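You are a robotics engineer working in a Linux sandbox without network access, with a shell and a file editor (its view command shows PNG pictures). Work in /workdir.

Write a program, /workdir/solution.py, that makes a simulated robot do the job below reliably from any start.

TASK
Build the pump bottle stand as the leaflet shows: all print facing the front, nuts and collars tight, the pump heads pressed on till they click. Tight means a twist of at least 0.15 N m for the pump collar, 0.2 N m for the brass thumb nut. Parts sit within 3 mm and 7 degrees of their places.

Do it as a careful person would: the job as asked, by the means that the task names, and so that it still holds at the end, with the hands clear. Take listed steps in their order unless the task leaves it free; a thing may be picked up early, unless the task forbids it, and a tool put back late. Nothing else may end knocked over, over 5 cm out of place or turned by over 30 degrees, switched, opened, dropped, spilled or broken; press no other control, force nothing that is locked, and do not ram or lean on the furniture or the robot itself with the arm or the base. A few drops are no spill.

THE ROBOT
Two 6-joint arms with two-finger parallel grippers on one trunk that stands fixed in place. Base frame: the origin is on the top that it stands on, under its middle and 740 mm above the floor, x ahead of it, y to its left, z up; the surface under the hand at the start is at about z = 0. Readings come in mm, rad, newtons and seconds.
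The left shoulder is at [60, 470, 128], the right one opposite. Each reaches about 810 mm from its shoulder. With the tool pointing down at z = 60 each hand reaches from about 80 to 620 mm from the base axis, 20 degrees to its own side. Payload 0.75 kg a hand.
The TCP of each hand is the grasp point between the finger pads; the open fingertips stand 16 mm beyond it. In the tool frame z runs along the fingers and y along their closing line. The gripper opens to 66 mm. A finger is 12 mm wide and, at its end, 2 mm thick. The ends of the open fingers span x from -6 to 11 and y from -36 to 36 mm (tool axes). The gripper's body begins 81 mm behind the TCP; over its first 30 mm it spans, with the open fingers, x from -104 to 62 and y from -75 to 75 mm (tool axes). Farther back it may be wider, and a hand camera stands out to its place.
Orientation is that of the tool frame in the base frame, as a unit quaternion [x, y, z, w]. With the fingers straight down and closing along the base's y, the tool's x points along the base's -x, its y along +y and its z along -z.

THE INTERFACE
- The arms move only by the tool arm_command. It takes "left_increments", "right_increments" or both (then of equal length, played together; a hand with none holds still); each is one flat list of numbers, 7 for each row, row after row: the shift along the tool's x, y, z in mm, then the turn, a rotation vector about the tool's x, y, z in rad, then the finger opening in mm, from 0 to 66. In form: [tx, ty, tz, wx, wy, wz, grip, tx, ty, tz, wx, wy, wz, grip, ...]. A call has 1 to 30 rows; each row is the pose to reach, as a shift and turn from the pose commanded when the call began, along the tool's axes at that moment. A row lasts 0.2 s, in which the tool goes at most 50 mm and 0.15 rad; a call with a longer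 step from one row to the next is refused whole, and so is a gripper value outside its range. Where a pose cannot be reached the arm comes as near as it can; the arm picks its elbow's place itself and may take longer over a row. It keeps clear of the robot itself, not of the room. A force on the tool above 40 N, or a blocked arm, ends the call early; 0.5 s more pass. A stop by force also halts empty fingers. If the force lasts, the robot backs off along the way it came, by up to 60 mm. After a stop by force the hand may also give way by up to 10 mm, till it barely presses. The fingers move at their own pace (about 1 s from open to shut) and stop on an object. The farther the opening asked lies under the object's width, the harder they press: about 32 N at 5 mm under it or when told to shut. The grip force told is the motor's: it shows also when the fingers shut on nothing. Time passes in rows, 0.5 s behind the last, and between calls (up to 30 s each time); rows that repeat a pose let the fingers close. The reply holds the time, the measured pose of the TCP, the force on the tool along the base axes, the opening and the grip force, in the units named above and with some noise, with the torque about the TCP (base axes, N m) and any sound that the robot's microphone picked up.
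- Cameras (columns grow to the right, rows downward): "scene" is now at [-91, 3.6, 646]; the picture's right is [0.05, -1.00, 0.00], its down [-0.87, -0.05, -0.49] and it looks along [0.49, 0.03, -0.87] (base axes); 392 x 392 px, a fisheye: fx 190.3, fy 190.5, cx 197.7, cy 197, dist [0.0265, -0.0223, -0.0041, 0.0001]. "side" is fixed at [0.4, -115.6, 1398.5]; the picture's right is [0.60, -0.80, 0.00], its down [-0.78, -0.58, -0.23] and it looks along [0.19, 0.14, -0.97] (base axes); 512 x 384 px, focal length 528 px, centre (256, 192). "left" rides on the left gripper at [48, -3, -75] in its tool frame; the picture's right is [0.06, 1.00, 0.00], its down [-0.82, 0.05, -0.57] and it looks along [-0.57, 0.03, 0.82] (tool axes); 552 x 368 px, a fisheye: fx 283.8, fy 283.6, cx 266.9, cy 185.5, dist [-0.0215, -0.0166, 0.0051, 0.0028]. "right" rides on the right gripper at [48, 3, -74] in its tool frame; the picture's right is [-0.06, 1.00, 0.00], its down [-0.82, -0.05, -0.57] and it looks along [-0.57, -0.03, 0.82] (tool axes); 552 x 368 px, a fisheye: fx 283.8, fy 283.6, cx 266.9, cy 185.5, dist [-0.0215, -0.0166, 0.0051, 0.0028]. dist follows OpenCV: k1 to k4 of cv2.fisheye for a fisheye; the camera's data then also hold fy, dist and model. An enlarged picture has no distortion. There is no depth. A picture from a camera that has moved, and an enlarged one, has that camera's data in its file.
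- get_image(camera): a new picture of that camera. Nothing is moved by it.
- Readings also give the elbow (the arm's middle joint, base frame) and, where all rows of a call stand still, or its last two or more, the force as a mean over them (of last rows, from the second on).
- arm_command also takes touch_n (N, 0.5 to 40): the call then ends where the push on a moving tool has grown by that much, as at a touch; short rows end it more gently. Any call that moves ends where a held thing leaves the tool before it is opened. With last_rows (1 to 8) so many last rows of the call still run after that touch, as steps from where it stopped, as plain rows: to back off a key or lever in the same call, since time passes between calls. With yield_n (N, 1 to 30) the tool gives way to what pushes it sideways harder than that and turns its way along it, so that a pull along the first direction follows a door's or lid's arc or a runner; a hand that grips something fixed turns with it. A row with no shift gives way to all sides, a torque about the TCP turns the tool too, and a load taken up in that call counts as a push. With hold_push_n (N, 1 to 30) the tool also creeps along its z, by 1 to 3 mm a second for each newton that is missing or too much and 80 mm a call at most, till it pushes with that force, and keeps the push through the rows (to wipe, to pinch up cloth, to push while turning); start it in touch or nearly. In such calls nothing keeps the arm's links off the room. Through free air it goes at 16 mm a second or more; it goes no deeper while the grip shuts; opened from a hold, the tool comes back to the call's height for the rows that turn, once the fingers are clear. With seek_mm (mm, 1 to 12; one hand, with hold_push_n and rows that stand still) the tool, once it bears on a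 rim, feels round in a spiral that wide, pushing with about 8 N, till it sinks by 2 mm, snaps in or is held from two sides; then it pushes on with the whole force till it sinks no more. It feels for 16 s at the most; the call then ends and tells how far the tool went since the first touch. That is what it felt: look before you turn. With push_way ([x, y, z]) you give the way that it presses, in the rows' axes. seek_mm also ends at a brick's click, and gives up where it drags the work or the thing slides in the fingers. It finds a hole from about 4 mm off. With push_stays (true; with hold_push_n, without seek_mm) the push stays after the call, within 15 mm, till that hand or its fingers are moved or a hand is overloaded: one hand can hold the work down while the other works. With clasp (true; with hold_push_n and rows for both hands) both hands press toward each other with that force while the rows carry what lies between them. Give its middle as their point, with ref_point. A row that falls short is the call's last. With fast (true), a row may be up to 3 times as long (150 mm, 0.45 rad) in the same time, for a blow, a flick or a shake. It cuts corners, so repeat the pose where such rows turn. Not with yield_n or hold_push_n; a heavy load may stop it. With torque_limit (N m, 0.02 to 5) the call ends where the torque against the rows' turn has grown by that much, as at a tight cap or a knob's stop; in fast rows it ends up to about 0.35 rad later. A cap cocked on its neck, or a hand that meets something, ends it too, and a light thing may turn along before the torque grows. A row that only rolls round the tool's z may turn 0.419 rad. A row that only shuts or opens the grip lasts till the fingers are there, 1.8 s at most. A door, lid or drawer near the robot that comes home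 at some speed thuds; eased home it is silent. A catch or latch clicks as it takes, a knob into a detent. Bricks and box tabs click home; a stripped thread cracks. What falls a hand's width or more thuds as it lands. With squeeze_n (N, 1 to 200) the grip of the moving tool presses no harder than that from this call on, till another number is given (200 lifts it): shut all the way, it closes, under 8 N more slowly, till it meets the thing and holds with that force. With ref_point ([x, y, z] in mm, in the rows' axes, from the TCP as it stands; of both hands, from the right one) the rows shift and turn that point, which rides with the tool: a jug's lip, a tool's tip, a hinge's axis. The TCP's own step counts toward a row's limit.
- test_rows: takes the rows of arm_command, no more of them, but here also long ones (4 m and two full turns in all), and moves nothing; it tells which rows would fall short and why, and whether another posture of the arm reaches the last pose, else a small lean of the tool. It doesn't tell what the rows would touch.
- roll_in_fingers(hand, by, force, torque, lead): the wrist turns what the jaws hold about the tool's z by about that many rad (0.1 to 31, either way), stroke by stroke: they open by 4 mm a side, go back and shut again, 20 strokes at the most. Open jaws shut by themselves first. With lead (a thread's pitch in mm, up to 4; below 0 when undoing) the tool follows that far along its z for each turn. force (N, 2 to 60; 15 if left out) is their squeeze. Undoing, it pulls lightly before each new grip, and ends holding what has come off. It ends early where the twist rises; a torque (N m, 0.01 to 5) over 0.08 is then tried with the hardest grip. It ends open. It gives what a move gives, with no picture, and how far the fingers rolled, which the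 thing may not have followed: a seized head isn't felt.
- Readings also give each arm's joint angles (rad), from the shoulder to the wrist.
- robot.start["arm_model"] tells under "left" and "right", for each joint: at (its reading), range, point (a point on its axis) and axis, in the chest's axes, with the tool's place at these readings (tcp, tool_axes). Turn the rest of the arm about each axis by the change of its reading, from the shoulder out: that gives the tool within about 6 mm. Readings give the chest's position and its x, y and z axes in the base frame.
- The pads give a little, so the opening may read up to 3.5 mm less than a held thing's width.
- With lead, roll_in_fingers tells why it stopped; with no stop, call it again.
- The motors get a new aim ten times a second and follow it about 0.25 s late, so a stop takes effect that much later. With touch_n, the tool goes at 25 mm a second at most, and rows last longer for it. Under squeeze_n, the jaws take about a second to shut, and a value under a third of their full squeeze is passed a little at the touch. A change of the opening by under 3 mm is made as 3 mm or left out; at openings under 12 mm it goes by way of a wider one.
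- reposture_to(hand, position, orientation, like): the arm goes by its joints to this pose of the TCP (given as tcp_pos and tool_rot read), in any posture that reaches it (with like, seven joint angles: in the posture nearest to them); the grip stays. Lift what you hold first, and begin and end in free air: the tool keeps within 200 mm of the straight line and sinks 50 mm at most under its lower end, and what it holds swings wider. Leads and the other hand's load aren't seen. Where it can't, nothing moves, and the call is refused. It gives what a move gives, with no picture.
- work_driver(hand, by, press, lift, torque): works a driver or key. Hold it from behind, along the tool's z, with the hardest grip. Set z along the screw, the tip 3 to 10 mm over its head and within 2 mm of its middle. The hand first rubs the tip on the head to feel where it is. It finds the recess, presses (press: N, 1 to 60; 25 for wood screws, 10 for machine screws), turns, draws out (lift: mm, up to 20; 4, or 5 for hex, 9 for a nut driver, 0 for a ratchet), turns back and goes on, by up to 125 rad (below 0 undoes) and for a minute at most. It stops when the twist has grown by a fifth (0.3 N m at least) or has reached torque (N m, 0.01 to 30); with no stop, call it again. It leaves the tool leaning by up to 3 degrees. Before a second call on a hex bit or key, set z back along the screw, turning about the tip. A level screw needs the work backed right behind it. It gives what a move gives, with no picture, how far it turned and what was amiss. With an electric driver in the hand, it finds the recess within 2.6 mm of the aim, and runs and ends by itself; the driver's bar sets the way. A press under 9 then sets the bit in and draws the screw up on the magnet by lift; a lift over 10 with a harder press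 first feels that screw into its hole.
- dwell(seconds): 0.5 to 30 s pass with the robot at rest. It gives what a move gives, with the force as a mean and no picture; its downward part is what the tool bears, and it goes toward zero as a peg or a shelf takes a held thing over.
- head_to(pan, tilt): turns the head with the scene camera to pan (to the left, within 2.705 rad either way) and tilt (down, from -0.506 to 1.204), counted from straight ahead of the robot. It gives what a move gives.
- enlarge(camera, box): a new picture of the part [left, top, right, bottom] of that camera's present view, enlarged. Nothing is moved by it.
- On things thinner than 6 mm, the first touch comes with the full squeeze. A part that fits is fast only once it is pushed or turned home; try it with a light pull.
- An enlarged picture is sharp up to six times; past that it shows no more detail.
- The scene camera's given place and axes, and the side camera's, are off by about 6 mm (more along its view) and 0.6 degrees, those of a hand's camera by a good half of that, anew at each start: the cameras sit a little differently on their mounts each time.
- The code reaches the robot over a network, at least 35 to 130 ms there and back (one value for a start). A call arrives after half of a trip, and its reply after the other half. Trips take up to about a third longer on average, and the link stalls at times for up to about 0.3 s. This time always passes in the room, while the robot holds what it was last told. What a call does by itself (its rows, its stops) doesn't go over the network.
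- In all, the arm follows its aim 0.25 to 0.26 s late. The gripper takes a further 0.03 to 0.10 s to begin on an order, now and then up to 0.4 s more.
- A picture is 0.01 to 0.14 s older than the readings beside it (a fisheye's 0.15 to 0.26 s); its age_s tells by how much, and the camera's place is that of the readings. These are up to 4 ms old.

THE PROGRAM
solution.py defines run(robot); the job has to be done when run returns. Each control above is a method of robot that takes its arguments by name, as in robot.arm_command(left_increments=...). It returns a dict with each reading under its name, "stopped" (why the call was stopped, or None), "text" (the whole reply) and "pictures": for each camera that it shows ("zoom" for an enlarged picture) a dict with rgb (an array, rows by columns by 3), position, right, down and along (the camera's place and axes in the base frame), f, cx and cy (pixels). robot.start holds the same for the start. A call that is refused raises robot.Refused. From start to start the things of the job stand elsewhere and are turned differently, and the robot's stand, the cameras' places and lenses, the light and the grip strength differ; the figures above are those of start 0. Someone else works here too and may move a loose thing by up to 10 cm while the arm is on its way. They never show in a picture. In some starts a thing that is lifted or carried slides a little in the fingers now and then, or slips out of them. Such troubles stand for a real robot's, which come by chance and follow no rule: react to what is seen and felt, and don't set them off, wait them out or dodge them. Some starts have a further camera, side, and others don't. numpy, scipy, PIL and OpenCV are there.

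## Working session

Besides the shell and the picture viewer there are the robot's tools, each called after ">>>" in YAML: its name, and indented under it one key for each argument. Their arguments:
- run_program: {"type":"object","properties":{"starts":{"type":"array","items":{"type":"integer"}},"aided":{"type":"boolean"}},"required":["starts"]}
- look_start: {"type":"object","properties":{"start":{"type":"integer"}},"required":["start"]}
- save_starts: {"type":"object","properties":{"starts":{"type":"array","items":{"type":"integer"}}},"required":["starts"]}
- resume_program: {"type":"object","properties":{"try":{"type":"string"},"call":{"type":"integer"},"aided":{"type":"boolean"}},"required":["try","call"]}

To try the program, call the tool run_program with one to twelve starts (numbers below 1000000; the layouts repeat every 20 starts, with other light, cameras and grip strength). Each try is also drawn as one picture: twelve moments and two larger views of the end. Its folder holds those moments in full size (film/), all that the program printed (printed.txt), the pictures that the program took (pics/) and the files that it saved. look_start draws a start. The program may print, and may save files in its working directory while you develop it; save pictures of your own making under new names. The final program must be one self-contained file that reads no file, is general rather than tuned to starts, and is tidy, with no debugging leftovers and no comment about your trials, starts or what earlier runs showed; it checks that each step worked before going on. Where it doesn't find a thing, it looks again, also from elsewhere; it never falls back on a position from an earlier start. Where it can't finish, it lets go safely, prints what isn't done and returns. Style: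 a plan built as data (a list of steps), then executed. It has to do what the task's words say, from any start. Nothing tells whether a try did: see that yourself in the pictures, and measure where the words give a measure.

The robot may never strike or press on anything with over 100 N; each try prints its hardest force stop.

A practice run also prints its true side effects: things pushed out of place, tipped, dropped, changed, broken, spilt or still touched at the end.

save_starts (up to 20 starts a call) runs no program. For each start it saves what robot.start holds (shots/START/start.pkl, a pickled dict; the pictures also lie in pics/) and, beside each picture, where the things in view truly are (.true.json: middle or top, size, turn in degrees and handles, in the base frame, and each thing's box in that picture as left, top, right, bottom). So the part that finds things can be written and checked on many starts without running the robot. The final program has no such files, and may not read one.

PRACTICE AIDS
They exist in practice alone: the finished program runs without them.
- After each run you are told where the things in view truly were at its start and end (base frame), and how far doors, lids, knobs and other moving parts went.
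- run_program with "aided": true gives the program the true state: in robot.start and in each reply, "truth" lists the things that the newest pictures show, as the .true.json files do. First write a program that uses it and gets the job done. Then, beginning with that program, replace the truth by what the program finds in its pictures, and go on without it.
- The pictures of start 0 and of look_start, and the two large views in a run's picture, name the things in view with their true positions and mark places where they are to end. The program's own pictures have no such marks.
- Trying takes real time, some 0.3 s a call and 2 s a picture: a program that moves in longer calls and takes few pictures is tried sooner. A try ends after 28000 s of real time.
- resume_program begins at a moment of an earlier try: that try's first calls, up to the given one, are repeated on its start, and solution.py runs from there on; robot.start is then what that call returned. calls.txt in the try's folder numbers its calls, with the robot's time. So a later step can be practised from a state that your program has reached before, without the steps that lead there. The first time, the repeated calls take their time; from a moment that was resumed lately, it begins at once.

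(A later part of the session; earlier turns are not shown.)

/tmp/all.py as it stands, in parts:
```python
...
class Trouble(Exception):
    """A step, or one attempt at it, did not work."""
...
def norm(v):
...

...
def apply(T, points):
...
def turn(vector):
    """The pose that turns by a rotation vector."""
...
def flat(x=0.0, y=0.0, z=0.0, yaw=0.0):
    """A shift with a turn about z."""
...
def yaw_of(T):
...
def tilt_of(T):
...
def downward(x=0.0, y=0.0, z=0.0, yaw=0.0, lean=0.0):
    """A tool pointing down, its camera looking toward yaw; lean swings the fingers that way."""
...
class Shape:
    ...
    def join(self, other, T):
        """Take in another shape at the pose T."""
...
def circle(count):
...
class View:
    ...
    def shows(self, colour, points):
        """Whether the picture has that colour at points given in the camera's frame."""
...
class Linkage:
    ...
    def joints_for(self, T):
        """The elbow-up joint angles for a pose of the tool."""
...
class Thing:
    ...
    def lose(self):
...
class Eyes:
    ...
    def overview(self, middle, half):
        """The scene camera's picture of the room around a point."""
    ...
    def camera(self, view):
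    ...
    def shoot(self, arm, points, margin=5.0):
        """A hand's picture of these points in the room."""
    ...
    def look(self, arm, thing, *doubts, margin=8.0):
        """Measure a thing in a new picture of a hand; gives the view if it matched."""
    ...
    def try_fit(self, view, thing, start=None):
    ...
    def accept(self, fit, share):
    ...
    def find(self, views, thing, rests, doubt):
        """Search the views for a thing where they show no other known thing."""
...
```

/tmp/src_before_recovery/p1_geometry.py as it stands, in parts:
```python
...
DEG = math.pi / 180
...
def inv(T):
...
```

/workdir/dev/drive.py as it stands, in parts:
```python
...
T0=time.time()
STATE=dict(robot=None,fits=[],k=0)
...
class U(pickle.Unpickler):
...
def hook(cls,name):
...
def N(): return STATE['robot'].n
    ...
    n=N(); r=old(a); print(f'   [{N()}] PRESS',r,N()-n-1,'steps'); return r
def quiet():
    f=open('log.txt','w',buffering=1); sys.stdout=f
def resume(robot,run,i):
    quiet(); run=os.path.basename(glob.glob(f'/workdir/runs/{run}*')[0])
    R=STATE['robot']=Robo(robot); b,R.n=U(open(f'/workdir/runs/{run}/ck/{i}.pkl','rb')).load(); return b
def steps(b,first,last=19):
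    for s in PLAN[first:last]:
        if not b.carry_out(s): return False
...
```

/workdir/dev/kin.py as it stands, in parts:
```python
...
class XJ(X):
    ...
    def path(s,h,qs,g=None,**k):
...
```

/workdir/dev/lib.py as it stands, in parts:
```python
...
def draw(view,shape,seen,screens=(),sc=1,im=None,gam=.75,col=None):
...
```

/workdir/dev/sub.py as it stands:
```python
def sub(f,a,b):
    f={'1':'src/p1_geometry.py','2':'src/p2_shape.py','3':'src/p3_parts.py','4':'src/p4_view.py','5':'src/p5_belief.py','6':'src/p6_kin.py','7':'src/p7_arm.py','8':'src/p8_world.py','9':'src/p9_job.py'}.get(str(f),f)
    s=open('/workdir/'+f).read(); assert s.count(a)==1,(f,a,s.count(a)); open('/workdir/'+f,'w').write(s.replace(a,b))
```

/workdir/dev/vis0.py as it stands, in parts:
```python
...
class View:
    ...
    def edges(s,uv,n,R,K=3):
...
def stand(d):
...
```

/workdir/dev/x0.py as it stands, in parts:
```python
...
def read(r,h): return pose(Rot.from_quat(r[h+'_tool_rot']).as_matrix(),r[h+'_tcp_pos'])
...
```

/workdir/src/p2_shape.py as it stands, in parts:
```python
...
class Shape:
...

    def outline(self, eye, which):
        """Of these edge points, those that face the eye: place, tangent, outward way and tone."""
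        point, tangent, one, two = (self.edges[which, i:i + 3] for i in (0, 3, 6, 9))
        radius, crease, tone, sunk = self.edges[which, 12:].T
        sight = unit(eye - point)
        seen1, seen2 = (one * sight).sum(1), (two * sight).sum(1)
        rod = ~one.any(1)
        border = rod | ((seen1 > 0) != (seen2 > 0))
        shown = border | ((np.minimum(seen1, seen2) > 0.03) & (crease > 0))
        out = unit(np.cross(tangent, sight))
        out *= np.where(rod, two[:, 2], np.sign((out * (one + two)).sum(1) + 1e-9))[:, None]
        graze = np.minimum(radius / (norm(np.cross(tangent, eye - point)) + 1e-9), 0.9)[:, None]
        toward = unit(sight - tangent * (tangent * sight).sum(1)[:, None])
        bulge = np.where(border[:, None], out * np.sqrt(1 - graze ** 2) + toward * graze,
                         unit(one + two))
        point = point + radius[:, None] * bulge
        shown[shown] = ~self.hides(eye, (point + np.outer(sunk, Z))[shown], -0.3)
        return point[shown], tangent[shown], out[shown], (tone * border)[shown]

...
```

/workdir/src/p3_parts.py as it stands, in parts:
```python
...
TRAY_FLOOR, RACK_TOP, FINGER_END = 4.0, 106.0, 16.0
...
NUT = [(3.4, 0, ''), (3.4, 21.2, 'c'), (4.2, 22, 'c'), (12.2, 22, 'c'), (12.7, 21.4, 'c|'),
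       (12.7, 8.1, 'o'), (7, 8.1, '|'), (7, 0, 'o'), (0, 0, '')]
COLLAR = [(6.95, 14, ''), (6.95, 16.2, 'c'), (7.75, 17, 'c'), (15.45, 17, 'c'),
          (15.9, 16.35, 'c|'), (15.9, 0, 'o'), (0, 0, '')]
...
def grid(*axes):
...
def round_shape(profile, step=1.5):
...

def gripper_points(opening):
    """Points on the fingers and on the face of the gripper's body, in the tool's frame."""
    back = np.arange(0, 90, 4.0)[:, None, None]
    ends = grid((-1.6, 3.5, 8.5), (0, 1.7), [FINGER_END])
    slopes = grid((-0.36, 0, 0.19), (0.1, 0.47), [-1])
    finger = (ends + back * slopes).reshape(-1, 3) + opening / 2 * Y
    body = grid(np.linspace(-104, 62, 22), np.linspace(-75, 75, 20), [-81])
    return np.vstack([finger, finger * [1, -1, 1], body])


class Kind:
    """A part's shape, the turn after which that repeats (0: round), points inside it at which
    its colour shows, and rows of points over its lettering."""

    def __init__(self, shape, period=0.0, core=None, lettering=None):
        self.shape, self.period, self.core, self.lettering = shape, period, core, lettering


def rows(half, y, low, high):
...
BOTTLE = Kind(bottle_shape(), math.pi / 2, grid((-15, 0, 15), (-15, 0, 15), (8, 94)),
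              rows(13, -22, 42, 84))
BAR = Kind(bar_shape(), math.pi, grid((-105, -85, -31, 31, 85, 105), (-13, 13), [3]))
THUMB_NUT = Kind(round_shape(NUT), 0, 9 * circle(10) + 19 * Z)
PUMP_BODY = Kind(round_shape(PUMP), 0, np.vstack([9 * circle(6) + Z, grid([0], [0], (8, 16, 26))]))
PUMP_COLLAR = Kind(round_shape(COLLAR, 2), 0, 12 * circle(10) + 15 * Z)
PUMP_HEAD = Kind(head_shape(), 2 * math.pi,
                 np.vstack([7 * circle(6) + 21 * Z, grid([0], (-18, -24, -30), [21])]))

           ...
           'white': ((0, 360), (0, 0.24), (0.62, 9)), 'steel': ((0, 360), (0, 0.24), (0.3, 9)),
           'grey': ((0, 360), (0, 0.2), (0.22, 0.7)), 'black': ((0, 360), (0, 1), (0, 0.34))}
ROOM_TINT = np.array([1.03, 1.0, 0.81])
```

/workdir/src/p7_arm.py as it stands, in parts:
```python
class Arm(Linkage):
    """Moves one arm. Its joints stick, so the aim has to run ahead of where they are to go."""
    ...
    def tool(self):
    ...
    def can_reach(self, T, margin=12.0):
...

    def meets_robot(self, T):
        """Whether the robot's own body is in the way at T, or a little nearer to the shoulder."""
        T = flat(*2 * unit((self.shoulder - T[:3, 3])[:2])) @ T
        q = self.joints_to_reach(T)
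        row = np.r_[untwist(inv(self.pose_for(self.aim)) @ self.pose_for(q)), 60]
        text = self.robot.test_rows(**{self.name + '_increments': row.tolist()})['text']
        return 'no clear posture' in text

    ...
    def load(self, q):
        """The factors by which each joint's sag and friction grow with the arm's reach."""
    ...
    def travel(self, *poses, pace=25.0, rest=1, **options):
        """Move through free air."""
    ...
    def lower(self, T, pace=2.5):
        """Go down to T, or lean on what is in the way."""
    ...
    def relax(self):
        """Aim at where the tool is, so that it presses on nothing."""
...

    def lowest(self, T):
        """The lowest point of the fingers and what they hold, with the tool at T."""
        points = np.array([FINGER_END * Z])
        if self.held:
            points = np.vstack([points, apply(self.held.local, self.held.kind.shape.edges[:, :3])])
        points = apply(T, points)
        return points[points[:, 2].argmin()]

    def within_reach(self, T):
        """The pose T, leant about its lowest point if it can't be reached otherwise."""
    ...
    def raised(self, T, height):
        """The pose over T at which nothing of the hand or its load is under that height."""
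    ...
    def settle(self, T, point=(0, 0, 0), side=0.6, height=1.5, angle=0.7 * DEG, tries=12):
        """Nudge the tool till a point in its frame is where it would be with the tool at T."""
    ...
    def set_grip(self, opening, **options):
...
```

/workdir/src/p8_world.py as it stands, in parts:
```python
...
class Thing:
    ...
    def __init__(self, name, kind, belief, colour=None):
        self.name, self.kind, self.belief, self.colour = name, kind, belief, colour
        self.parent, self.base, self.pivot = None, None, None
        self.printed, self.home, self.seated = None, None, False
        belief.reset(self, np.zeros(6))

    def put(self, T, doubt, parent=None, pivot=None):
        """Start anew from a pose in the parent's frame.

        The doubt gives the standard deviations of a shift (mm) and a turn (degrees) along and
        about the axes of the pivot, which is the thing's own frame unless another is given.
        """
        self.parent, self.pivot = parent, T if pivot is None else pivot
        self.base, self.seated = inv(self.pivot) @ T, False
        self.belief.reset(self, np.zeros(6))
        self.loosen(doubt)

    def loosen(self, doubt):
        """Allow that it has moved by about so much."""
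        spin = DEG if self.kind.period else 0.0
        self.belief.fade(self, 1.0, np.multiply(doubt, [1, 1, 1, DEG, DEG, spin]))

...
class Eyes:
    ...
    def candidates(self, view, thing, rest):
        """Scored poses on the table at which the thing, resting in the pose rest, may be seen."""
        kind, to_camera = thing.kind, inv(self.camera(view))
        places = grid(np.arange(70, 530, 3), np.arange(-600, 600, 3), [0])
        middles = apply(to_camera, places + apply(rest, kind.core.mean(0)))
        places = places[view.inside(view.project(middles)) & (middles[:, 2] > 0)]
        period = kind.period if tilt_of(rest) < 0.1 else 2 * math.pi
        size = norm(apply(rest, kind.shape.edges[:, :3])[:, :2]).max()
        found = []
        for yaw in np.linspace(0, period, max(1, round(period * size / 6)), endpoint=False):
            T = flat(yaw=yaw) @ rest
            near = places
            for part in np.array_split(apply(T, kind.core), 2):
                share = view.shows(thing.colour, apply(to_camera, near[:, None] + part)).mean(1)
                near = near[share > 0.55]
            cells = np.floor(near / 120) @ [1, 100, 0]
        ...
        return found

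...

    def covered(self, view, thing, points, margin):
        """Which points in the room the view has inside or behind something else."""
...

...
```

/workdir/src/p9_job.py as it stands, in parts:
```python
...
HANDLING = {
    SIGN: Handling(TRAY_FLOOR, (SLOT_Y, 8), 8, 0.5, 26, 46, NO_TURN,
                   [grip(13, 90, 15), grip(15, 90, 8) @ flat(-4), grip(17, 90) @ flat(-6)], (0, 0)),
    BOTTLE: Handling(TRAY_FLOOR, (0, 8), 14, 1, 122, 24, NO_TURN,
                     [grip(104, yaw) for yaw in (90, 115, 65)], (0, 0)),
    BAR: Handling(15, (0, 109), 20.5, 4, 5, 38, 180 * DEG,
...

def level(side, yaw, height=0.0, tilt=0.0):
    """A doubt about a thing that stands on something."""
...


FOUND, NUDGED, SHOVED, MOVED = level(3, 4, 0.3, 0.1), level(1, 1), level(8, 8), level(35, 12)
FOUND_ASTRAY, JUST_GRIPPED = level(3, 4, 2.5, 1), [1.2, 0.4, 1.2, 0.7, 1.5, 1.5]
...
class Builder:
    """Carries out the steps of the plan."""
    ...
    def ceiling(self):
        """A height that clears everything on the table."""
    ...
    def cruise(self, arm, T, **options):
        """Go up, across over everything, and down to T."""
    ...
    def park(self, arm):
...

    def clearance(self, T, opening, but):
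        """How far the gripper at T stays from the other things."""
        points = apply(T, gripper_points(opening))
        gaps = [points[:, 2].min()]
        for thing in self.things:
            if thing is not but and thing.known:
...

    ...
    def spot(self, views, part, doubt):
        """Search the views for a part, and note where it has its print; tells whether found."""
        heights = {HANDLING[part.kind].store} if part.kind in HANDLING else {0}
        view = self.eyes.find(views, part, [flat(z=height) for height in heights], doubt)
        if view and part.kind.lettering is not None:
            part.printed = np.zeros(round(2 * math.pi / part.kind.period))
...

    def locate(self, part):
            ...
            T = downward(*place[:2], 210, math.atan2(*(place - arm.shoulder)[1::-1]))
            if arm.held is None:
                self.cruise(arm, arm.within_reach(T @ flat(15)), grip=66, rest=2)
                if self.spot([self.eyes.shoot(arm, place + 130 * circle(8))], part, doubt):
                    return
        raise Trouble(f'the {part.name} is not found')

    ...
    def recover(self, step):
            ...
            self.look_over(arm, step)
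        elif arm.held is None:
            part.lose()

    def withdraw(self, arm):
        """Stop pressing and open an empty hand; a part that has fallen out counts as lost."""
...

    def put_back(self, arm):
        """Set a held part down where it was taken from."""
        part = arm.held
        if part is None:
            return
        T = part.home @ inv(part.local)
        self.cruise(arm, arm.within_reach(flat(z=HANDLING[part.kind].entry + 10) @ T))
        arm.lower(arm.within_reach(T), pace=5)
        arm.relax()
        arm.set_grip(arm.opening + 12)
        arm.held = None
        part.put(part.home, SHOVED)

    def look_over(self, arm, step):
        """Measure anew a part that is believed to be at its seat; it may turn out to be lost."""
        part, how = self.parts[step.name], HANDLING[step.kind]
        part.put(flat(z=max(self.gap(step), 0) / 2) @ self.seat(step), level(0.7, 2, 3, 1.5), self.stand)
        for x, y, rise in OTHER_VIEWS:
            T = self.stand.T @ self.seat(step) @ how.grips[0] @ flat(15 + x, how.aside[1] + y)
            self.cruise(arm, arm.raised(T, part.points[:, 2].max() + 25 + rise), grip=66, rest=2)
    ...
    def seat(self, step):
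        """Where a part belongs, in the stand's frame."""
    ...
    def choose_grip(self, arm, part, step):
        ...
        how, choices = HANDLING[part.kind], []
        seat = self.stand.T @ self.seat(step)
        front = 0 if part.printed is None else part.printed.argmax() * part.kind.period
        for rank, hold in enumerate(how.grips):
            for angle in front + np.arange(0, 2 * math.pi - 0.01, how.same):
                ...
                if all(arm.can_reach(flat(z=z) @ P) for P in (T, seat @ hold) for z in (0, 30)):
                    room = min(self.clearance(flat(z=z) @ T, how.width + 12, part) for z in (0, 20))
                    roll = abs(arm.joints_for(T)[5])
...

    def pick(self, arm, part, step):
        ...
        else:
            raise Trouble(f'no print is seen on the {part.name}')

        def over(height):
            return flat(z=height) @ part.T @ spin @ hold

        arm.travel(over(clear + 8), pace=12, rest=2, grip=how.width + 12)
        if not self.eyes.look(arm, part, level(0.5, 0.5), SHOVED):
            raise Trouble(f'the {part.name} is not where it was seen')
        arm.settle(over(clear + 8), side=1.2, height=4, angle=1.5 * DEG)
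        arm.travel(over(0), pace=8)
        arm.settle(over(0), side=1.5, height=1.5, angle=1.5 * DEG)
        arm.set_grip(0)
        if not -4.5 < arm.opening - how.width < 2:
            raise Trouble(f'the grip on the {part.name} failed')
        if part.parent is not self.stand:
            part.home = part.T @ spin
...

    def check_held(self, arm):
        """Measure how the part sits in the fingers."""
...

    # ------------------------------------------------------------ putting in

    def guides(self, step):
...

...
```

View /workdir/pics/t.png

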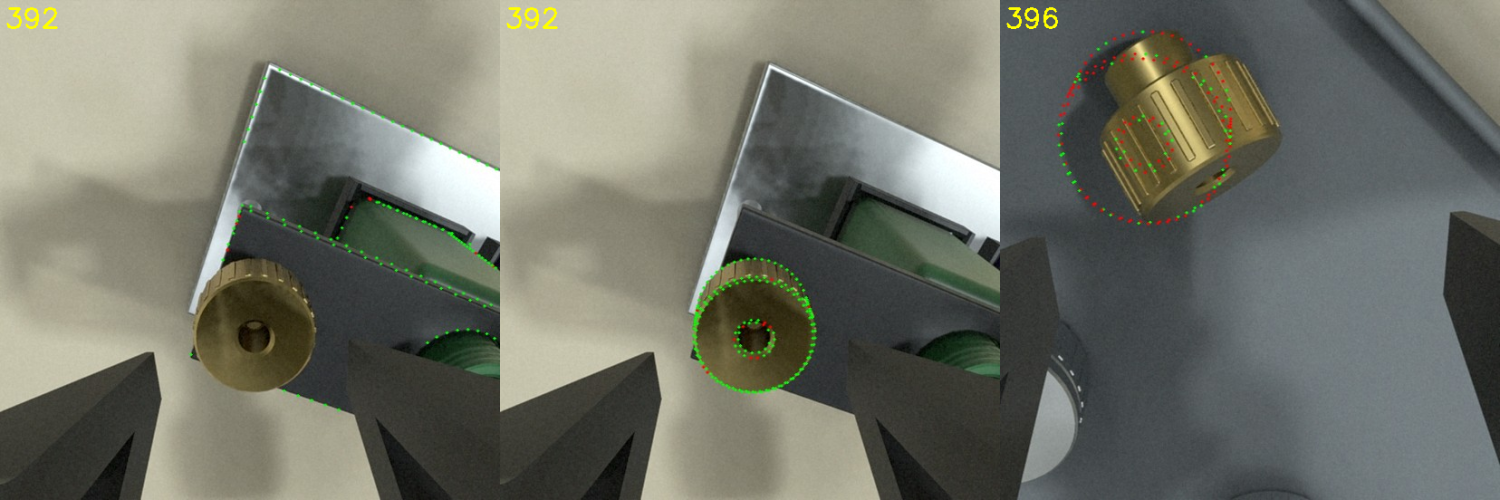

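```bash
cd /workdir; cat > dev/q.py <<'E'
import sys; sys.path.insert(0,'/workdir/dev')
from drive import *
import re
class Refused(Exception): pass
for run in ['runs/050_start216','runs/050_start224']:
    for i in (1,8,9):
        b,n=U(open(f'{run}/ck/{i}.pkl','rb')).load()
        print(run[-3:],i,[(p.name[-8:],*p.T[:2,3].round().astype(int).tolist()) for p in b.things if p.known and p.kind in(THUMB_NUT,PUMP_COLLAR,PUMP_HEAD,RACK)])
E
python3 dev/q.py; for f in runs/047*/log.txt runs/050*/log.txt; do echo "${f:5:12} $(grep -v '^   \|^==\|^!!' $f | head -3 | tr '\n' '|' | cut -c1-200)"; done; grep 'see .* ok' runs/050*/log.txt runs/047*/log.txt | python3 -c "
import sys,re
for l in sys.stdin:
    m=re.search(r'd=\[(.*?)\]',l); v=[float(x) for x in m.group(1).split()]
    if (v[0]**2+v[1]**2)**.5>9 and 'see stand' not in l: print(l[5:140].strip())"
```

```text
216 1 [('humb nut', 253, -229), ('humb nut', 253, -323), ('p collar', 310, -183), ('p collar', 308, -268), ('p collar', 308, -339), ('ump head', 379, -199), ('ump head', 378, -339), ('ump head', 378, -269), ('rack', 442, -269)]
216 8 [('humb nut', 252, -228), ('humb nut', 252, -321), ('p collar', 309, -181), ('p collar', 307, -267), ('p collar', 307, -337), ('ump head', 378, -198), ('ump head', 377, -337), ('ump head', 377, -267), ('rack', 442, -267)]
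216 9 [('humb nut', 354, -43), ('humb nut', 253, -321), ('p collar', 310, -181), ('p collar', 308, -266), ('p collar', 308, -337), ('ump head', 378, -197), ('ump head', 378, -336), ('ump head', 378, -267), ('rack', 442, -266)]
224 1 [('humb nut', 235, -294), ('humb nut', 252, -233), ('p collar', 307, -203), ('p collar', 307, -273), ('p collar', 307, -343), ('ump head', 378, -204), ('ump head', 377, -273), ('ump head', 377, -343), ('rack', 442, -274)]
224 8 [('humb nut', 233, -291), ('humb nut', 250, -231), ('p collar', 305, -201), ('p collar', 305, -271), ('p collar', 304, -341), ('ump head', 376, -202), ('ump head', 375, -272), ('ump head', 374, -342), ('rack', 439, -272)]
224 9 [('humb nut', 353, -45), ('humb nut', 238, -349), ('p collar', 307, -201), ('p collar', 306, -271), ('p collar', 305, -342), ('ump head', 377, -202), ('ump head', 376, -272), ('ump head', 375, -342), ('rack', 441, -272)]
047_start200 conditioner bottle: the stand is not where it was seen|conditioner pump collar: the conditioner pump collar is not where it was seen|conditioner pump collar: the conditioner pump collar does not sit r
047_start201 locking bar: the locking bar does not sit right|left thumb nut: the left thumb nut is not where it was seen|right thumb nut: the right thumb nut is not where it was seen|
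047_start202 stand: the right arm was stopped on its way|shampoo sign: the shampoo sign is not where it was seen|conditioner sign: the conditioner sign is not where it was seen|
047_start203 shampoo pump collar: the shampoo pump collar does not sit right|conditioner pump collar: the conditioner pump collar does not sit right|body wash pump collar: the body wash pump collar does not sit ri
047_start204 stand: the right arm was stopped on its way|locking bar: the stand is not where it was seen|locking bar: the stand is not where it was seen|
047_start205 stand: the left arm was stopped on its way|conditioner pump collar: the conditioner pump collar does not sit right|conditioner pump collar: the conditioner pump collar does not sit right|
047_start206 locking bar: the locking bar does not sit right|shampoo pump body: the shampoo pump body does not go in|shampoo pump body: the shampoo pump body does not go in|
047_start207 Done.|
047_start208 locking bar: the stand is not where it was seen|locking bar: the stand is not where it was seen|locking bar: the stand is not where it was seen|
047_start209 Done.|
050_start210 conditioner pump collar: the conditioner pump collar is not where it was seen|Done.|
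050_start211 conditioner pump collar: the conditioner pump collar does not go in|shampoo pump head: the shampoo pump head does not sit right|Done.|
050_start212 Done.|
050_start213 Done.|
050_start214 Done.|
050_start215 conditioner pump collar: the conditioner pump collar is not where it was seen|Done.|
050_start216 right thumb nut: the right thumb nut is not where it was seen|right thumb nut: the right thumb nut is not where it was seen|right thumb nut: the grip on the right thumb nut failed|
050_start217 locking bar: the locking bar does not sit right|locking bar: the grip on the locking bar failed|locking bar: the grip on the locking bar failed|
050_start218 stand: the stand is not found|locking bar: the locking bar does not go in|locking bar: the locking bar does not go in|
050_start219 conditioner sign: the conditioner sign is not where it was seen|Done.|
050_start224 locking bar: the locking bar does not go in|left thumb nut: the left thumb nut is not where it was seen|right thumb nut: the right thumb nut is not where it was seen|
050_start228 Done.|
047_start201/log.txt:   [488] see shampoo pump body: ok 0.75/0.75 s5.0 d=[ -8.9 -13.2  -0.4] [ 0.6  0.4 -0.1]
047_start201/log.txt:   [544] see body wash pump body: ok 0.73/0.74 s4.6 d=[11.6  1.2  0.7] [ 0.6  0.1 -0.1]
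047_start201/log.txt:   [711] see conditioner pump collar: ok 0.08/0.87 s4.1 d=[ -3.7 -32.5   0.4] [ 0.  0. -0.]
047_start201/log.txt:   [837] see body wash pump collar: ok 0.07/0.76 s4.0 d=[  4.3 -31.6   0.3] [ 0.1  0.  -0. ]
047_start201/log.txt:   [896] see shampoo pump head: ok 0.10/0.96 s3.2 d=[23.9  3.3 -0.7] [-0.1 -0.   6.3]
047_start201/log.txt:   [926] see conditioner pump head: ok 0.07/0.77 s3.5 d=[ 24.4 -12.2  -0.3] [-0.  -0.   6.3]
047_start201/log.txt:   [954] see body wash pump head: ok 0.02/0.72 s3.1 d=[23.9 -4.6 -0.3] [-0.  -0.   5.6]
047_start202/log.txt:   [187] see body wash sign: ok 0.25/0.63 s3.3 d=[ 18.8 -14.3   1.1] [ 0.   0.1 -1.8]
047_start202/log.txt:   [189] see body wash sign: ok 0.43/0.80 s2.9 d=[-12.4   0.4  -1.1] [-0.   0.3  0.5]
047_start202/log.txt:   [217] see shampoo bottle: ok 0.26/0.80 s3.8 d=[12.3 26.2 -0.4] [ 0.3  0.  -2. ]
047_start202/log.txt:   [246] see conditioner bottle: ok 0.19/0.89 s3.7 d=[ 9.6 26.5 -0.4] [ 0.3 -0.  -2. ]
047_start202/log.txt:   [274] see body wash bottle: ok 0.11/0.98 s4.0 d=[13.2 25.8 -0.5] [ 0.4  0.  -3.7]
047_start202/log.txt:   [306] see locking bar: ok 0.51/0.97 s3.4 d=[25.1 -9.2 -0.6] [ 0.1 -0.1 -1.8]
047_start202/log.txt:   [933] see shampoo pump body: ok 0.84/0.84 s2.2 d=[ 8.8 10.2  0.8] [-0.  -0.1  0. ]
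047_start204/log.txt:   [143] see shampoo sign: ok 0.25/0.58 s2.1 d=[ 4.9 -7.6  0.2] [ -0.3  -0.  -11.1]
```

```bash
cd /workdir; cat > dev/q.py <<'E'
import sys; sys.path.insert(0,'/workdir/dev')
from lib import *
import re,collections
P=np.vstack([r*circle(360)+z*Z for r,z in((8,0),(12.5,14.4),(12.5,23.5),(11,25))]+[grid((-3.5,3.5),(-33.5,-8),(17.5,23.5))])
H=ConvexHull(P); cg=np.array([0,-3,16.])
for s,e in zip(H.simplices,H.equations):
    n=e[:3]; p=cg-(cg@n+e[3])*n; A=P[s]; w=np.linalg.lstsq(np.vstack([A.T,np.ones(3)]),np.r_[p,1],rcond=None)[0]
    if w.min()>-0.02:
        up=-n; print('tilt',round(math.acos(up[2])/DEG),'spin',round(math.atan2(up[0],up[1])/DEG),'h',round(-(cg@n+e[3]),1),w)
S=collections.defaultdict(list)
for f in glob.glob('runs/050*/log.txt'):
    L=open(f).read().split('\n')
    for i,l in enumerate(L):
        if l.startswith('== ') and i+1<len(L):
            m=re.search(r'see (.*?): (ok|FAIL) ([\d./]+)',L[i+1])
            if m: S[m.group(1).split()[-1]].append(max(map(float,m.group(3).split('/'))))
for k,v in S.items(): print(k,np.sort(v)[:8])
E
python3 dev/q.py
```

```text
tilt 73 spin 72 h 11.5 [0.76 0.15 0.09]
tilt 73 spin -72 h 11.5 [0.15 0.76 0.09]
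tilt 34 spin 0 h 16.0 [0.84 0.08 0.08]
tilt 34 spin -12 h 16.1 [0.73 0.11 0.16]
tilt 35 spin -15 h 16.1 [0.09 0.75 0.16]
tilt 35 spin -13 h 16.1 [0.43 0.42 0.16]
tilt 35 spin 13 h 16.1 [0.42 0.43 0.16]
tilt 34 spin 13 h 16.1 [0.11 0.73 0.16]
tilt 35 spin 15 h 16.1 [0.75 0.09 0.16]
tilt 90 spin 74 h 11.7 [0.09 0.08 0.82]
tilt 90 spin -74 h 11.7 [0.82 0.08 0.09]
tilt 73 spin -178 h 15.3 [0.79 0.04 0.16]
tilt 90 spin -178 h 15.5 [0.82 0.14 0.04]
tilt 73 spin 178 h 15.3 [0.1  0.21 0.69]
tilt 90 spin 178 h 15.5 [0.14 0.18 0.68]
tilt 73 spin -180 h 15.3 [0.34 0.45 0.21]
tilt 73 spin 180 h 15.3 [0.34 0.45 0.21]
tilt 90 spin -180 h 15.5 [0.38 0.44 0.18]
tilt 90 spin 180 h 15.5 [0.38 0.44 0.18]
tilt 0 spin -180 h 16.0 [0.32 0.35 0.33]
tilt 180 spin 0 h 9.0 [0.36 0.36 0.27]
stand [0.86 0.88 0.98 0.98 0.98 0.98 1.   1.  ]
sign [0.55 0.58 0.66 0.66 0.66 0.67 0.72 0.73]
bottle [0.85 0.86 0.88 0.88 0.88 0.88 0.89 0.89]
bar [0.87 0.93 0.93 0.96 0.96 0.96 0.96 0.97]
nut [0.11 0.42 0.52 0.89 0.9  0.93 0.93 0.94]
body [0.73 0.76 0.76 0.77 0.79 0.79 0.8  0.8 ]
collar [0.03 0.1  0.83 0.86 0.88 0.88 0.89 0.91]
head [0.71 0.72 0.73 0.75 0.76 0.76 0.78 0.78]
```

```bash
cd /workdir; cp -r src /tmp/src_before_fallen; cat > /tmp/e.py <<'E'
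from sub import sub
# ---- parts
sub(3,'''def gripper_points(opening):
    """Points on the fingers and on the face of the gripper's body, in the tool's frame."""
    back = np.arange(0, 90, 4.0)[:, None, None]
    ends = grid((-1.6, 3.5, 8.5), (0, 1.7), [FINGER_END])
    slopes = grid((-0.36, 0, 0.19), (0.1, 0.47), [-1])
    finger = (ends + back * slopes).reshape(-1, 3) + opening / 2 * Y
    body = grid(np.linspace(-104, 62, 22), np.linspace(-75, 75, 20), [-81])
    return np.vstack([finger, finger * [1, -1, 1], body])


class Kind:
    """A part's shape, the turn after which that repeats (0: round), points inside it at which
    its colour shows, and rows of points over its lettering."""

    def __init__(self, shape, period=0.0, core=None, lettering=None):
        self.shape, self.period, self.core, self.lettering = shape, period, core, lettering
''','''def finger_points(opening):
    """Points on the fingers, in the tool's frame."""
    back = np.arange(0, 90, 4.0)[:, None, None]
    ends = grid((-1.6, 3.5, 8.5), (0, 1.7), [FINGER_END])
    slopes = grid((-0.36, 0, 0.19), (0.1, 0.47), [-1])
    finger = (ends + back * slopes).reshape(-1, 3) + opening / 2 * Y
    return np.vstack([finger, finger * [1, -1, 1]])


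GRIPPER_FACE = grid(np.linspace(-104, 62, 22), np.linspace(-75, 75, 20), [-81])
GRIPPER_SIDES = np.vstack([grid(xs, ys, range(-96, -250, -15)) for xs, ys in (
    ((-104, 62), range(-75, 76, 15)), (range(-89, 62, 15), (-75, 75)))])


class Kind:
    """A part's shape, the turn after which that repeats (0: round), points inside it at which
    its colour shows, rows of points over its lettering, and the tilts and spins (degrees) in
    which it comes to lie when it falls over."""

    def __init__(self, shape, period, core, lettering=None, falls=()):
        self.shape, self.period, self.core, self.lettering = shape, period, core, lettering
        self.middle = core.mean(0)
        self.falls = [self.resting(tilt, spin) for tilt, spin in falls]

    def resting(self, tilt, spin=0):
        """The pose in which it lies in the tray or on the table, with its middle over the origin."""
        T = turn(tilt * DEG * X) @ flat(yaw=spin * DEG)
        corners = apply(T, self.shape.edges[:, :3])[:, 2] - self.shape.edges[:, 12] * abs(T[2, 1:2])
        return flat(*-apply(T, self.middle)[:2], TRAY_FLOOR / 2 - corners.min()) @ T
''')
sub(3,'''              rows(13, -22, 42, 84))''','''              rows(13, -22, 42, 84), [(90, 0)])''')
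sub(3,"THUMB_NUT = Kind(round_shape(NUT), 0, 9 * circle(10) + 19 * Z)","THUMB_NUT = Kind(round_shape(NUT), 0, 9 * circle(10) + 19 * Z, falls=[(55, 0), (90, 0), (180, 0)])")
sub(3,"PUMP_COLLAR = Kind(round_shape(COLLAR, 2), 0, 12 * circle(10) + 15 * Z)","PUMP_COLLAR = Kind(round_shape(COLLAR, 2), 0, 12 * circle(10) + 15 * Z, falls=[(90, 0), (180, 0)])")
sub(3,'''grid([0], (-18, -24, -30), [21])]))''','''grid([0], (-18, -24, -30), [21])]),
                 falls=[(34, 0), (73, 72), (73, -72), (90, 74), (90, -74), (180, 0)])''')
sub(3,"(0, 360), (0, 1), (0, 0.34))}","(0, 360), (0, 1), (0, 0.34)),\n           'table': ((25, 75), (0.08, 0.45), (0.5, 9))}")
# ---- things
sub(8,'''        about the axes of the pivot, which is the thing's own frame unless another is given.
        """
        self.parent, self.pivot = parent, T if pivot is None else pivot
''','''        about the axes of the pivot. That is the thing's own frame unless another is given, or
        a level one in its middle if it has fallen over.
        """
        if pivot is None:
            pivot = flat(*apply(T, self.kind.middle)) if tilt_of(T) > 0.3 else T
        self.parent, self.pivot = parent, pivot
''')
sub(8,"spin = DEG if self.kind.period else 0.0","spin = DEG if self.kind.period or abs(self.base[2, 2]) < 0.95 else 0.0")
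sub(8,"apply(rest, kind.core.mean(0)))","apply(rest, kind.middle))")
sub(8,'''    def covered(self, view''','''    def identify(self, view, thing):
        """Tell from a close view whether a thing stands or how it lies; False if it isn't seen."""
        kind, middle, best = thing.kind, apply(thing.T, thing.kind.middle), None
        doubt = level(5, 12, 2.5, 1.5)
        for rest in [kind.resting(0), *kind.falls]:
            period = kind.period if abs(rest[2, 2]) > 0.95 else 2 * math.pi
            for yaw in np.arange(0, period - 0.01, 40 * DEG) if period else [0.0]:
                T = flat(*middle[:2], 0, yaw) @ rest
                thing.put(T, doubt)
                fit = self.try_fit(view, thing)
                if fit and fit.surprise < 6:
                    colour = view.shows(thing.colour, apply(fit.seen, kind.core)).mean()
                    worth = fit.share + 0.2 * colour + 0.04 * (tilt_of(T) < 0.3)
                    if best is None or worth > best[0]:
                        best = worth, T, fit.seen
        if best:
            thing.put(best[1], doubt)
        return best and self.accept(self.try_fit(view, thing, best[2]), 0.65)

    def covered(self, view''')
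# ---- job
sub(9,'''def level(side''','''# The height at which a part that has fallen over is gripped to stand it up.
WAIST = {BOTTLE: 111, THUMB_NUT: 15, PUMP_COLLAR: 10, PUMP_HEAD: 19.5}


def level(side''')
sub(9,'''    def clearance(self, T, opening, but):
        """How far the gripper at T stays from the other things."""
        points = apply(T, gripper_points(opening))
        gaps = [points[:, 2].min()]
''','''    def clearance(self, T, points, but, floor=0.0):
        """How far these points of the tool at T stay from the floor and the other things."""
        points = apply(T, np.vstack(points))
        gaps = [points[:, 2].min() - floor]
''')
sub(9,'''                    room = min(self.clearance(flat(z=z) @ T, how.width + 12, part) for z in (0, 20))''','''                    room = min(self.clearance(flat(z=z) @ T, hand, part) for z in (0, 20))''')
sub(9,'''        seat = self.stand.T @ self.seat(step)
        front =''','''        seat = self.stand.T @ self.seat(step)
        hand = finger_points(how.width + 12), GRIPPER_FACE
        front =''')
sub(9,'''        heights = {HANDLING[part.kind].store} if part.kind in HANDLING else {0}
        view = self.eyes.find(views, part, [flat(z=height) for height in heights], doubt)
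''','''        store = flat(z=HANDLING[part.kind].store if part.kind in HANDLING else 0)
        view = self.eyes.find(views, part, [store], doubt)
        if view is None and doubt is FOUND_ASTRAY:
            view = self.eyes.find(views, part, part.kind.falls, doubt)
''')
sub(9,'''        elif arm.held is None:
            part.lose()
''','''        elif arm.held is None:
            part.lose()
            part.astray = True
''')
sub(8,"        self.printed, self.home, self.seated = None, None, False","        self.printed, self.home, self.seated, self.astray = None, None, False, False")
sub(9,'''    def put_back(self, arm):
        """Set a held part down where it was taken from."""
        part = arm.held
        if part is None:
            return
        T = part.home @ inv(part.local)
        self.cruise(arm, arm.within_reach(flat(z=HANDLING[part.kind].entry + 10) @ T))
        arm.lower(arm.within_reach(T), pace=5)
        arm.relax()
        arm.set_grip(arm.opening + 12)
        arm.held = None
        part.put(part.home, SHOVED)
''','''    def put_back(self, arm):
        """Set a held part down where it was taken from."""
        part = arm.held
        if part:
            T = part.home @ inv(part.local)
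            self.cruise(arm, arm.within_reach(flat(z=HANDLING[part.kind].entry + 10) @ T))
            self.set_down(arm, arm.within_reach(T), 12)

    def set_down(self, arm, T, wider):
        """Lower the held part till it bears on what is under it, and let go."""
        part = arm.held
        arm.travel(flat(z=6) @ T, pace=6)
        arm.settle(flat(z=6) @ T, side=2, height=2, angle=2 * DEG)
        arm.lower(flat(z=-4) @ T)
        arm.relax()
        arm.set_grip(arm.opening + wider)
        arm.held = None
        part.put(T @ part.local, SHOVED)
''')
sub(9,'''            raise Trouble(f'no print is seen on the {part.name}')

        def over(height):
            return flat(z=height) @ part.T @ spin @ hold

        arm.travel(over(clear + 8), pace=12, rest=2, grip=how.width + 12)
        if not self.eyes.look(arm, part, level(0.5, 0.5), SHOVED):
            raise Trouble(f'the {part.name} is not where it was seen')
        arm.settle(over(clear + 8), side=1.2, height=4, angle=1.5 * DEG)
''','''            raise Trouble(f'no print is seen on the {part.name}')
        self.grasp(arm, part, spin, hold, clear + 8, Z)

    def grasp(self, arm, part, spin, hold, distance, way):
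        """Come in from that far along the way, grip the part and lift it."""
        how = HANDLING[part.kind]

        def over(height):
            return flat(*height * way) @ part.T @ spin @ hold

        arm.travel(over(distance), pace=12, rest=2, grip=how.width + 12)
        if not self.eyes.look(arm, part, level(0.5, 0.5), SHOVED):
            raise Trouble(f'the {part.name} is not where it was seen')
        arm.settle(over(distance), side=1.2, height=4, angle=1.5 * DEG)
''')
sub(9,'''    # ------------------------------------------------------------ putting in
''','''    # ------------------------------------------------------------ parts that have fallen over

    def set_upright(self, arm, part):
        """Look closely at a loose part, and stand it up on the table if it has fallen over."""
        for _ in range(4):
            middle = apply(part.T, part.kind.middle)
            heading = math.atan2(*(middle - arm.shoulder)[1::-1])
            T = downward(*middle[:2], part.points[:, 2].max() + 60, heading) @ flat(30)
            self.cruise(arm, arm.within_reach(T), grip=66, rest=2)
            size = norm(part.points - middle).max()
            if not self.eyes.identify(self.eyes.shoot(arm, [middle], size + 22), part):
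                raise Trouble(f'the {part.name} is not where it was seen')
            if tilt_of(part.T) < 0.3:
                part.astray = False
                return
            self.turn_up(arm, part)
        raise Trouble(f'the {part.name} does not stand')

    def turn_up(self, arm, part):
        """Grip a part with the tool leaning one way, and set it down leaning the other way."""
        hold, lean = self.choose_slant(arm, part)
        self.park(arm)
        place = self.choose_place(arm, part, hold, lean)
        way = -(part.T @ hold)[:3, 2]
        self.swing_to(arm, flat(*45 * way) @ part.T @ hold, grip=HANDLING[part.kind].width + 20)
        if not self.eyes.look(arm, part, level(1, 2), SHOVED, margin=15):
            raise Trouble(f'the {part.name} is not where it was seen')
        self.grasp(arm, part, flat(), hold, 26, way)
        T = place @ flat(*-apply(part.local, WAIST[part.kind] * Z))
        T[2, 3] -= apply(T @ part.local, part.kind.shape.edges[:, :3])[:, 2].min()
        self.swing_to(arm, flat(z=25) @ T)
        self.check_held(arm)
        self.set_down(arm, T, 26)
        arm.travel(arm.tool @ flat(z=-40), pace=8)
        self.swing_to(arm, flat(z=70) @ self.straight(arm.tool))

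    @staticmethod
    def straight(T):
        """The pose T without its lean."""
        return downward(*T[:3, 3], math.atan2(-T[0, 1], T[1, 1]))

    def swing_to(self, arm, T, **options):
        """Go to a pose with another lean, changing that high over everything."""
        height = self.ceiling() + 35
        arm.travel(arm.raised(arm.tool, height), pace=15)
        arm.travel(arm.raised(T, height), **options)
        arm.travel(T, pace=12, rest=2)

    def slant_fits(self, arm, T, part):
        """Whether the arm gets down to a slanted pose with ease, and its hand has room there."""
        poses = [T, T @ flat(z=-45), flat(z=170) @ T]
        if not all(arm.can_reach(P) and arm.wrist_is_easy(P) for P in poses):
            return False
        body = GRIPPER_FACE, GRIPPER_SIDES
        return min(self.clearance(P, body, part) for P in poses) > 18 and not arm.meets_robot(T)

    def choose_slant(self, arm, part):
        """The grip with which a part gets most nearly upright, and the lean to set it down with."""
        choices, floor = [], part.points[:, 2].min()
        spins = [side + angle for side in (90, -90) for angle in range(-45, 46, 15)]
        for spin, slant in grid(spins, range(-180, 180, 5)):
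            hold = downward(0, 0, WAIST[part.kind], spin * DEG, slant * DEG) @ flat(-3.4, 0, -10)
            T, lean = part.T @ hold, np.clip(slant, -32, 54)
            if T[2, 2] < -0.55:
                cost = max(0, abs(slant - lean) - 5) + 8 * (1 + T[2, 2]) + 10 * abs(T[2, 1])
                choices.append((cost + 0.01 * abs(lean), hold, lean * DEG))
        fingers = [finger_points(HANDLING[part.kind].width + 12)]
        for _, hold, lean in sorted(choices, key=lambda choice: choice[0]):
            T = part.T @ hold
            if (self.clearance(T, fingers, part, floor) > 1.5 and self.slant_fits(arm, T, part)):
                return hold, lean
        raise Trouble(f'the fallen {part.name} is out of reach')

    def choose_place(self, arm, part, hold, lean):
        """A pose with that lean over a bare spot of the table, at the height of the part's waist."""
        view = self.eyes.overview((330, 480 * arm.side, 0), 180)
        spots = grid(range(240, 440, 30), arm.side * np.arange(390, 620, 30), [0])
        around = spots[:, None] + np.vstack([r * circle(12) for r in (15, 30, 45)])
        bare = view.shows('table', apply(inv(self.eyes.camera(view)), around)).mean(1) > 0.95
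        for spot in sorted(spots[bare], key=lambda spot: abs(norm(spot - arm.shoulder) - 340)):
            heading = math.atan2(*(spot - arm.shoulder)[1::-1]) + (lean < 0) * math.pi
            for swing in (70, -70, 90, -90, 50, -50):
                T = downward(*spot[:2], WAIST[part.kind], heading + swing * DEG, lean)
                if self.slant_fits(arm, T @ flat(-3.4, 0, -10), part):
                    return T
        raise Trouble(f'there is no room to stand the {part.name} up')

    # ------------------------------------------------------------ putting in
''')
sub(9,'''        if arm.held is None:
            self.pick(arm, part, step)
''','''        if arm.held is None:
            if part.kind.falls and (part.astray or tilt_of(part.T) > 0.3):
                self.set_upright(arm, part)
            self.pick(arm, part, step)
''')
sub(7,'''    def meets_robot(self, T):''','''    def wrist_is_easy(self, T):
        """Whether the wrist at T is well bent, and the forearm not rolled far."""
        q = self.joints_for(T)
        return q[4] > 0.5 and abs(q[3]) < 1.7

    def meets_robot(self, T):''')
E
PYTHONPATH=dev python3 /tmp/e.py; ls runs/050_start216/pics | grep png | awk -F_ '$1>440' | head -24 | tr '\n' ' '; cat runs/050_start216/pics/45*zoom.json | head -c 600
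```

```text
442_zoom.png 447_zoom.png 448_zoom.png 449_zoom.png 450_zoom.png 454_zoom.png 459_zoom.png 460_zoom.png 461_zoom.png 462_zoom.png 465_zoom.png 467_zoom.png 479_zoom.png 480_zoom.png 481_zoom.png 482_zoom.png 485_zoom.png 487_zoom.png 495_zoom.png 496_zoom.png 497_zoom.png 498_zoom.png 502_zoom.png 504_zoom.png {"position": [-87.1, 0.2, 649.8], "right": [0.0016, -1.0, 0.0], "down": [-0.8412, -0.0014, -0.5407], "along": [0.5407, 0.0009, -0.8412], "f": 650.7, "cx": -63.0, "cy": 183.2, "age_s": 0.232}{"position": [187.9, -370.9, 157.4], "right": [-0.535, 0.8424, -0.0651], "down": [0.6704, 0.4702, 0.574], "along": [0.5142, 0.2634, -0.8162], "f": 1036.0, "cx": 258.5, "cy": 484.8, "age_s": 0.2}{"position": [-87.1, 0.2, 649.8], "right": [0.0016, -1.0, 0.0], "down": [-0.8412, -0.0014, -0.5407], "along": [0.5407, 0.0009, -0.8412], "f": 503.0, "cx": 198.0, "cy": 120.8, "age_s": 0.217}
```

```bash
cd /workdir; cat > /tmp/e.py <<'E'
from sub import sub
sub(2,'''    def outline(self, eye, which):''','''    def lowest(self, T):
        """The height of the shape's lowest point at the pose T."""
        across = norm(np.cross(self.edges[:, 3:6], T[2, :3]))
        return (apply(T, self.edges[:, :3])[:, 2] - self.edges[:, 12] * across).min()

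    def outline(self, eye, which):''')
sub(3,'''        corners = apply(T, self.shape.edges[:, :3])[:, 2] - self.shape.edges[:, 12] * abs(T[2, 1:2])
        return flat(*-apply(T, self.middle)[:2], TRAY_FLOOR / 2 - corners.min()) @ T''','''        return flat(*-apply(T, self.middle)[:2], TRAY_FLOOR / 2 - self.shape.lowest(T)) @ T''')
sub(9,"T[2, 3] -= apply(T @ part.local, part.kind.shape.edges[:, :3])[:, 2].min()","T[2, 3] -= part.kind.shape.lowest(T @ part.local)")
sub(9,"choices, floor = [], part.points[:, 2].min()","choices, floor = [], part.kind.shape.lowest(part.T)")
sub(8,'''        doubt = level(5, 12, 2.5, 1.5)
''','''        doubt, first = level(5, 12, 2.5, 1.5), yaw_of(thing.T)
''')
sub(8,'''            for yaw in np.arange(0, period - 0.01, 40 * DEG) if period else [0.0]:
''','''            for yaw in first + np.arange(0, max(period - 0.01, 0.01), 45 * DEG):
''')
sub('dev/drive.py','''def quiet():''','''@hook(Eyes,'identify')
def _(old,e,view,thing):
    STATE['fits']=[]; t=time.process_time(); r=old(e,view,thing); F=[f for f in STATE['fits'] if f[3]]
    print(f'   [{N()}] identify',thing.name,r,f'{time.process_time()-t:.0f}s',' '.join(f'{tilt_of(e.camera(view)@f[3].seen)/DEG:.0f}:{f[3].share:.2f}' for f in sorted(F,key=lambda f:-f[3].share)[:8]),'->',thing.T[:3,3],f'tilt {tilt_of(thing.T)/DEG:.0f} axis',thing.T[:3,2])
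    os.makedirs('ov',exist_ok=True); STATE['k']+=1
    if F: cv2.imwrite(f'ov/{N():04d}_{STATE["k"]:03d}.jpg',draw(view,F[-1][1],F[-1][3].seen,F[-1][2]))
    return r
@hook(Builder,'choose_slant')
def _(old,b,arm,part):
    hold,lean=old(b,arm,part); T=part.T@hold; print(f'   [{N()}] slant in part {180-tilt_of(hold)/DEG:.0f} world {180-tilt_of(T)/DEG:.0f} y {T[2,1]:.2f} place {lean/DEG:.0f} q',arm.joints_for(T)); return hold,lean
@hook(Builder,'set_down')
def _(old,b,arm,T,w):
    p=arm.held; print(f'   [{N()}] set_down',T[:3,3],arm.joints_for(T),f'tilt {tilt_of(T@p.local)/DEG:.0f}'); old(b,arm,T,w); print('      ->',arm.tool[:3,3],arm.force)
def quiet():''')
sub('dev/drive.py',"b,R.n=U(open(f'/workdir/runs/{run}/ck/{i}.pkl','rb')).load(); return b","b,R.n=U(open(f'/workdir/runs/{run}/ck/{i}.pkl','rb')).load()\n    for t in b.things: t.astray=getattr(t,'astray',False)\n    return b")
E
PYTHONPATH=dev python3 /tmp/e.py
cat > dev/q.py <<'E'
import sys; sys.path.insert(0,'/workdir/dev')
from drive import *
class Refused(Exception): pass
b,n=U(open('runs/050_start216/ck/9.pkl','rb')).load()
class R: n=0
STATE['robot']=R
arm=b.arms['right']; Arm.meets_robot=lambda s,T:False
for kind,name in((THUMB_NUT,'right thumb nut'),(PUMP_HEAD,'shampoo pump head'),(PUMP_COLLAR,'shampoo pump collar')):
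  p=b.parts[name]; T0=p.T.copy()
  for xy in ((242,-335),(250,-190)) if kind is THUMB_NUT else [(250,-250)]:
   for rest in kind.falls:
    out=[]
    for yaw in range(0,360,45):
        p.put(flat(*xy,2,yaw*DEG)@rest,FOUND); t=time.time()
        try:
            hold,lean=Builder.choose_slant.__closure__[1].cell_contents(b,arm,p) if 0 else lib.Builder.choose_slant.__wrapped__(b,arm,p) if 0 else (None,None)
            import io,contextlib
            with contextlib.redirect_stdout(io.StringIO()): hold,lean=b.choose_slant(arm,p)
            out.append(f'{180-tilt_of(p.T@hold)/DEG:.0f}/{lean/DEG:.0f}/r{180-tilt_of(hold)/DEG-abs(lean)/DEG:.0f}({time.time()-t:.0f}s)')
        except Trouble as e: out.append(f'-({time.time()-t:.0f}s)')
    print(name,xy,round(tilt_of(rest)/DEG),*out)
  p.put(T0,FOUND)
E
python3 dev/q.py
```

```text
right thumb nut (242, -335) 55 5/50/r0(0s) 5/50/r0(0s) 5/50/r0(0s) 5/50/r0(0s) 5/50/r0(0s) 5/50/r0(0s) 5/50/r0(0s) 5/50/r0(0s)
right thumb nut (242, -335) 90 35/54/r1(0s) 30/54/r6(0s) 20/54/r16(0s) 20/54/r16(0s) 30/54/r6(0s) 35/54/r1(0s) 35/54/r1(0s) -(0s)
right thumb nut (242, -335) 180 -(1s) -(1s) -(1s) -(1s) -(1s) -(1s) -(1s) -(1s)
right thumb nut (250, -190) 55 5/50/r0(0s) 5/50/r0(0s) 5/50/r0(0s) 0/54/r1(0s) 0/54/r1(0s) 5/50/r0(0s) 5/50/r0(0s) 15/40/r0(0s)
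right thumb nut (250, -190) 90 25/54/r11(0s) 20/54/r16(0s) 5/54/r31(1s) 0/54/r36(0s) 0/54/r36(1s) 25/54/r11(0s) 35/54/r1(0s) 15/54/r21(0s)
right thumb nut (250, -190) 180 -(1s) -(1s) -(1s) -(1s) -(1s) -(1s) -(1s) -(1s)
shampoo pump head (250, -250) 34 4/-30/r-0(0s) 4/-30/r-0(0s) 4/-30/r-0(0s) 4/30/r0(0s) 4/-30/r-0(0s) 4/-30/r-0(0s) 4/-30/r-0(0s) 4/-30/r-0(0s)
shampoo pump head (250, -250) 73 -(0s) -(0s) -(0s) -(0s) -(0s) -(0s) -(0s) -(0s)
shampoo pump head (250, -250) 73 -(0s) -(0s) -(0s) -(0s) -(0s) -(0s) -(0s) -(0s)
shampoo pump head (250, -250) 90 -(0s) -(0s) -(0s) -(0s) -(0s) -(0s) -(0s) -(0s)
shampoo pump head (250, -250) 90 -(0s) -(0s) -(0s) -(0s) -(0s) -(0s) -(0s) -(0s)
shampoo pump head (250, -250) 180 -(1s) -(1s) -(1s) -(1s) -(1s) -(1s) -(1s) -(1s)
shampoo pump collar (250, -250) 90 35/54/r1(0s) 29/54/r11(0s) 20/54/r16(1s) 15/54/r21(0s) 33/54/r6(0s) 35/54/r1(0s) 35/54/r1(0s) 25/54/r16(0s)
shampoo pump collar (250, -250) 180 -(1s) -(1s) -(1s) -(1s) -(1s) -(1s) -(1s) -(1s)
```

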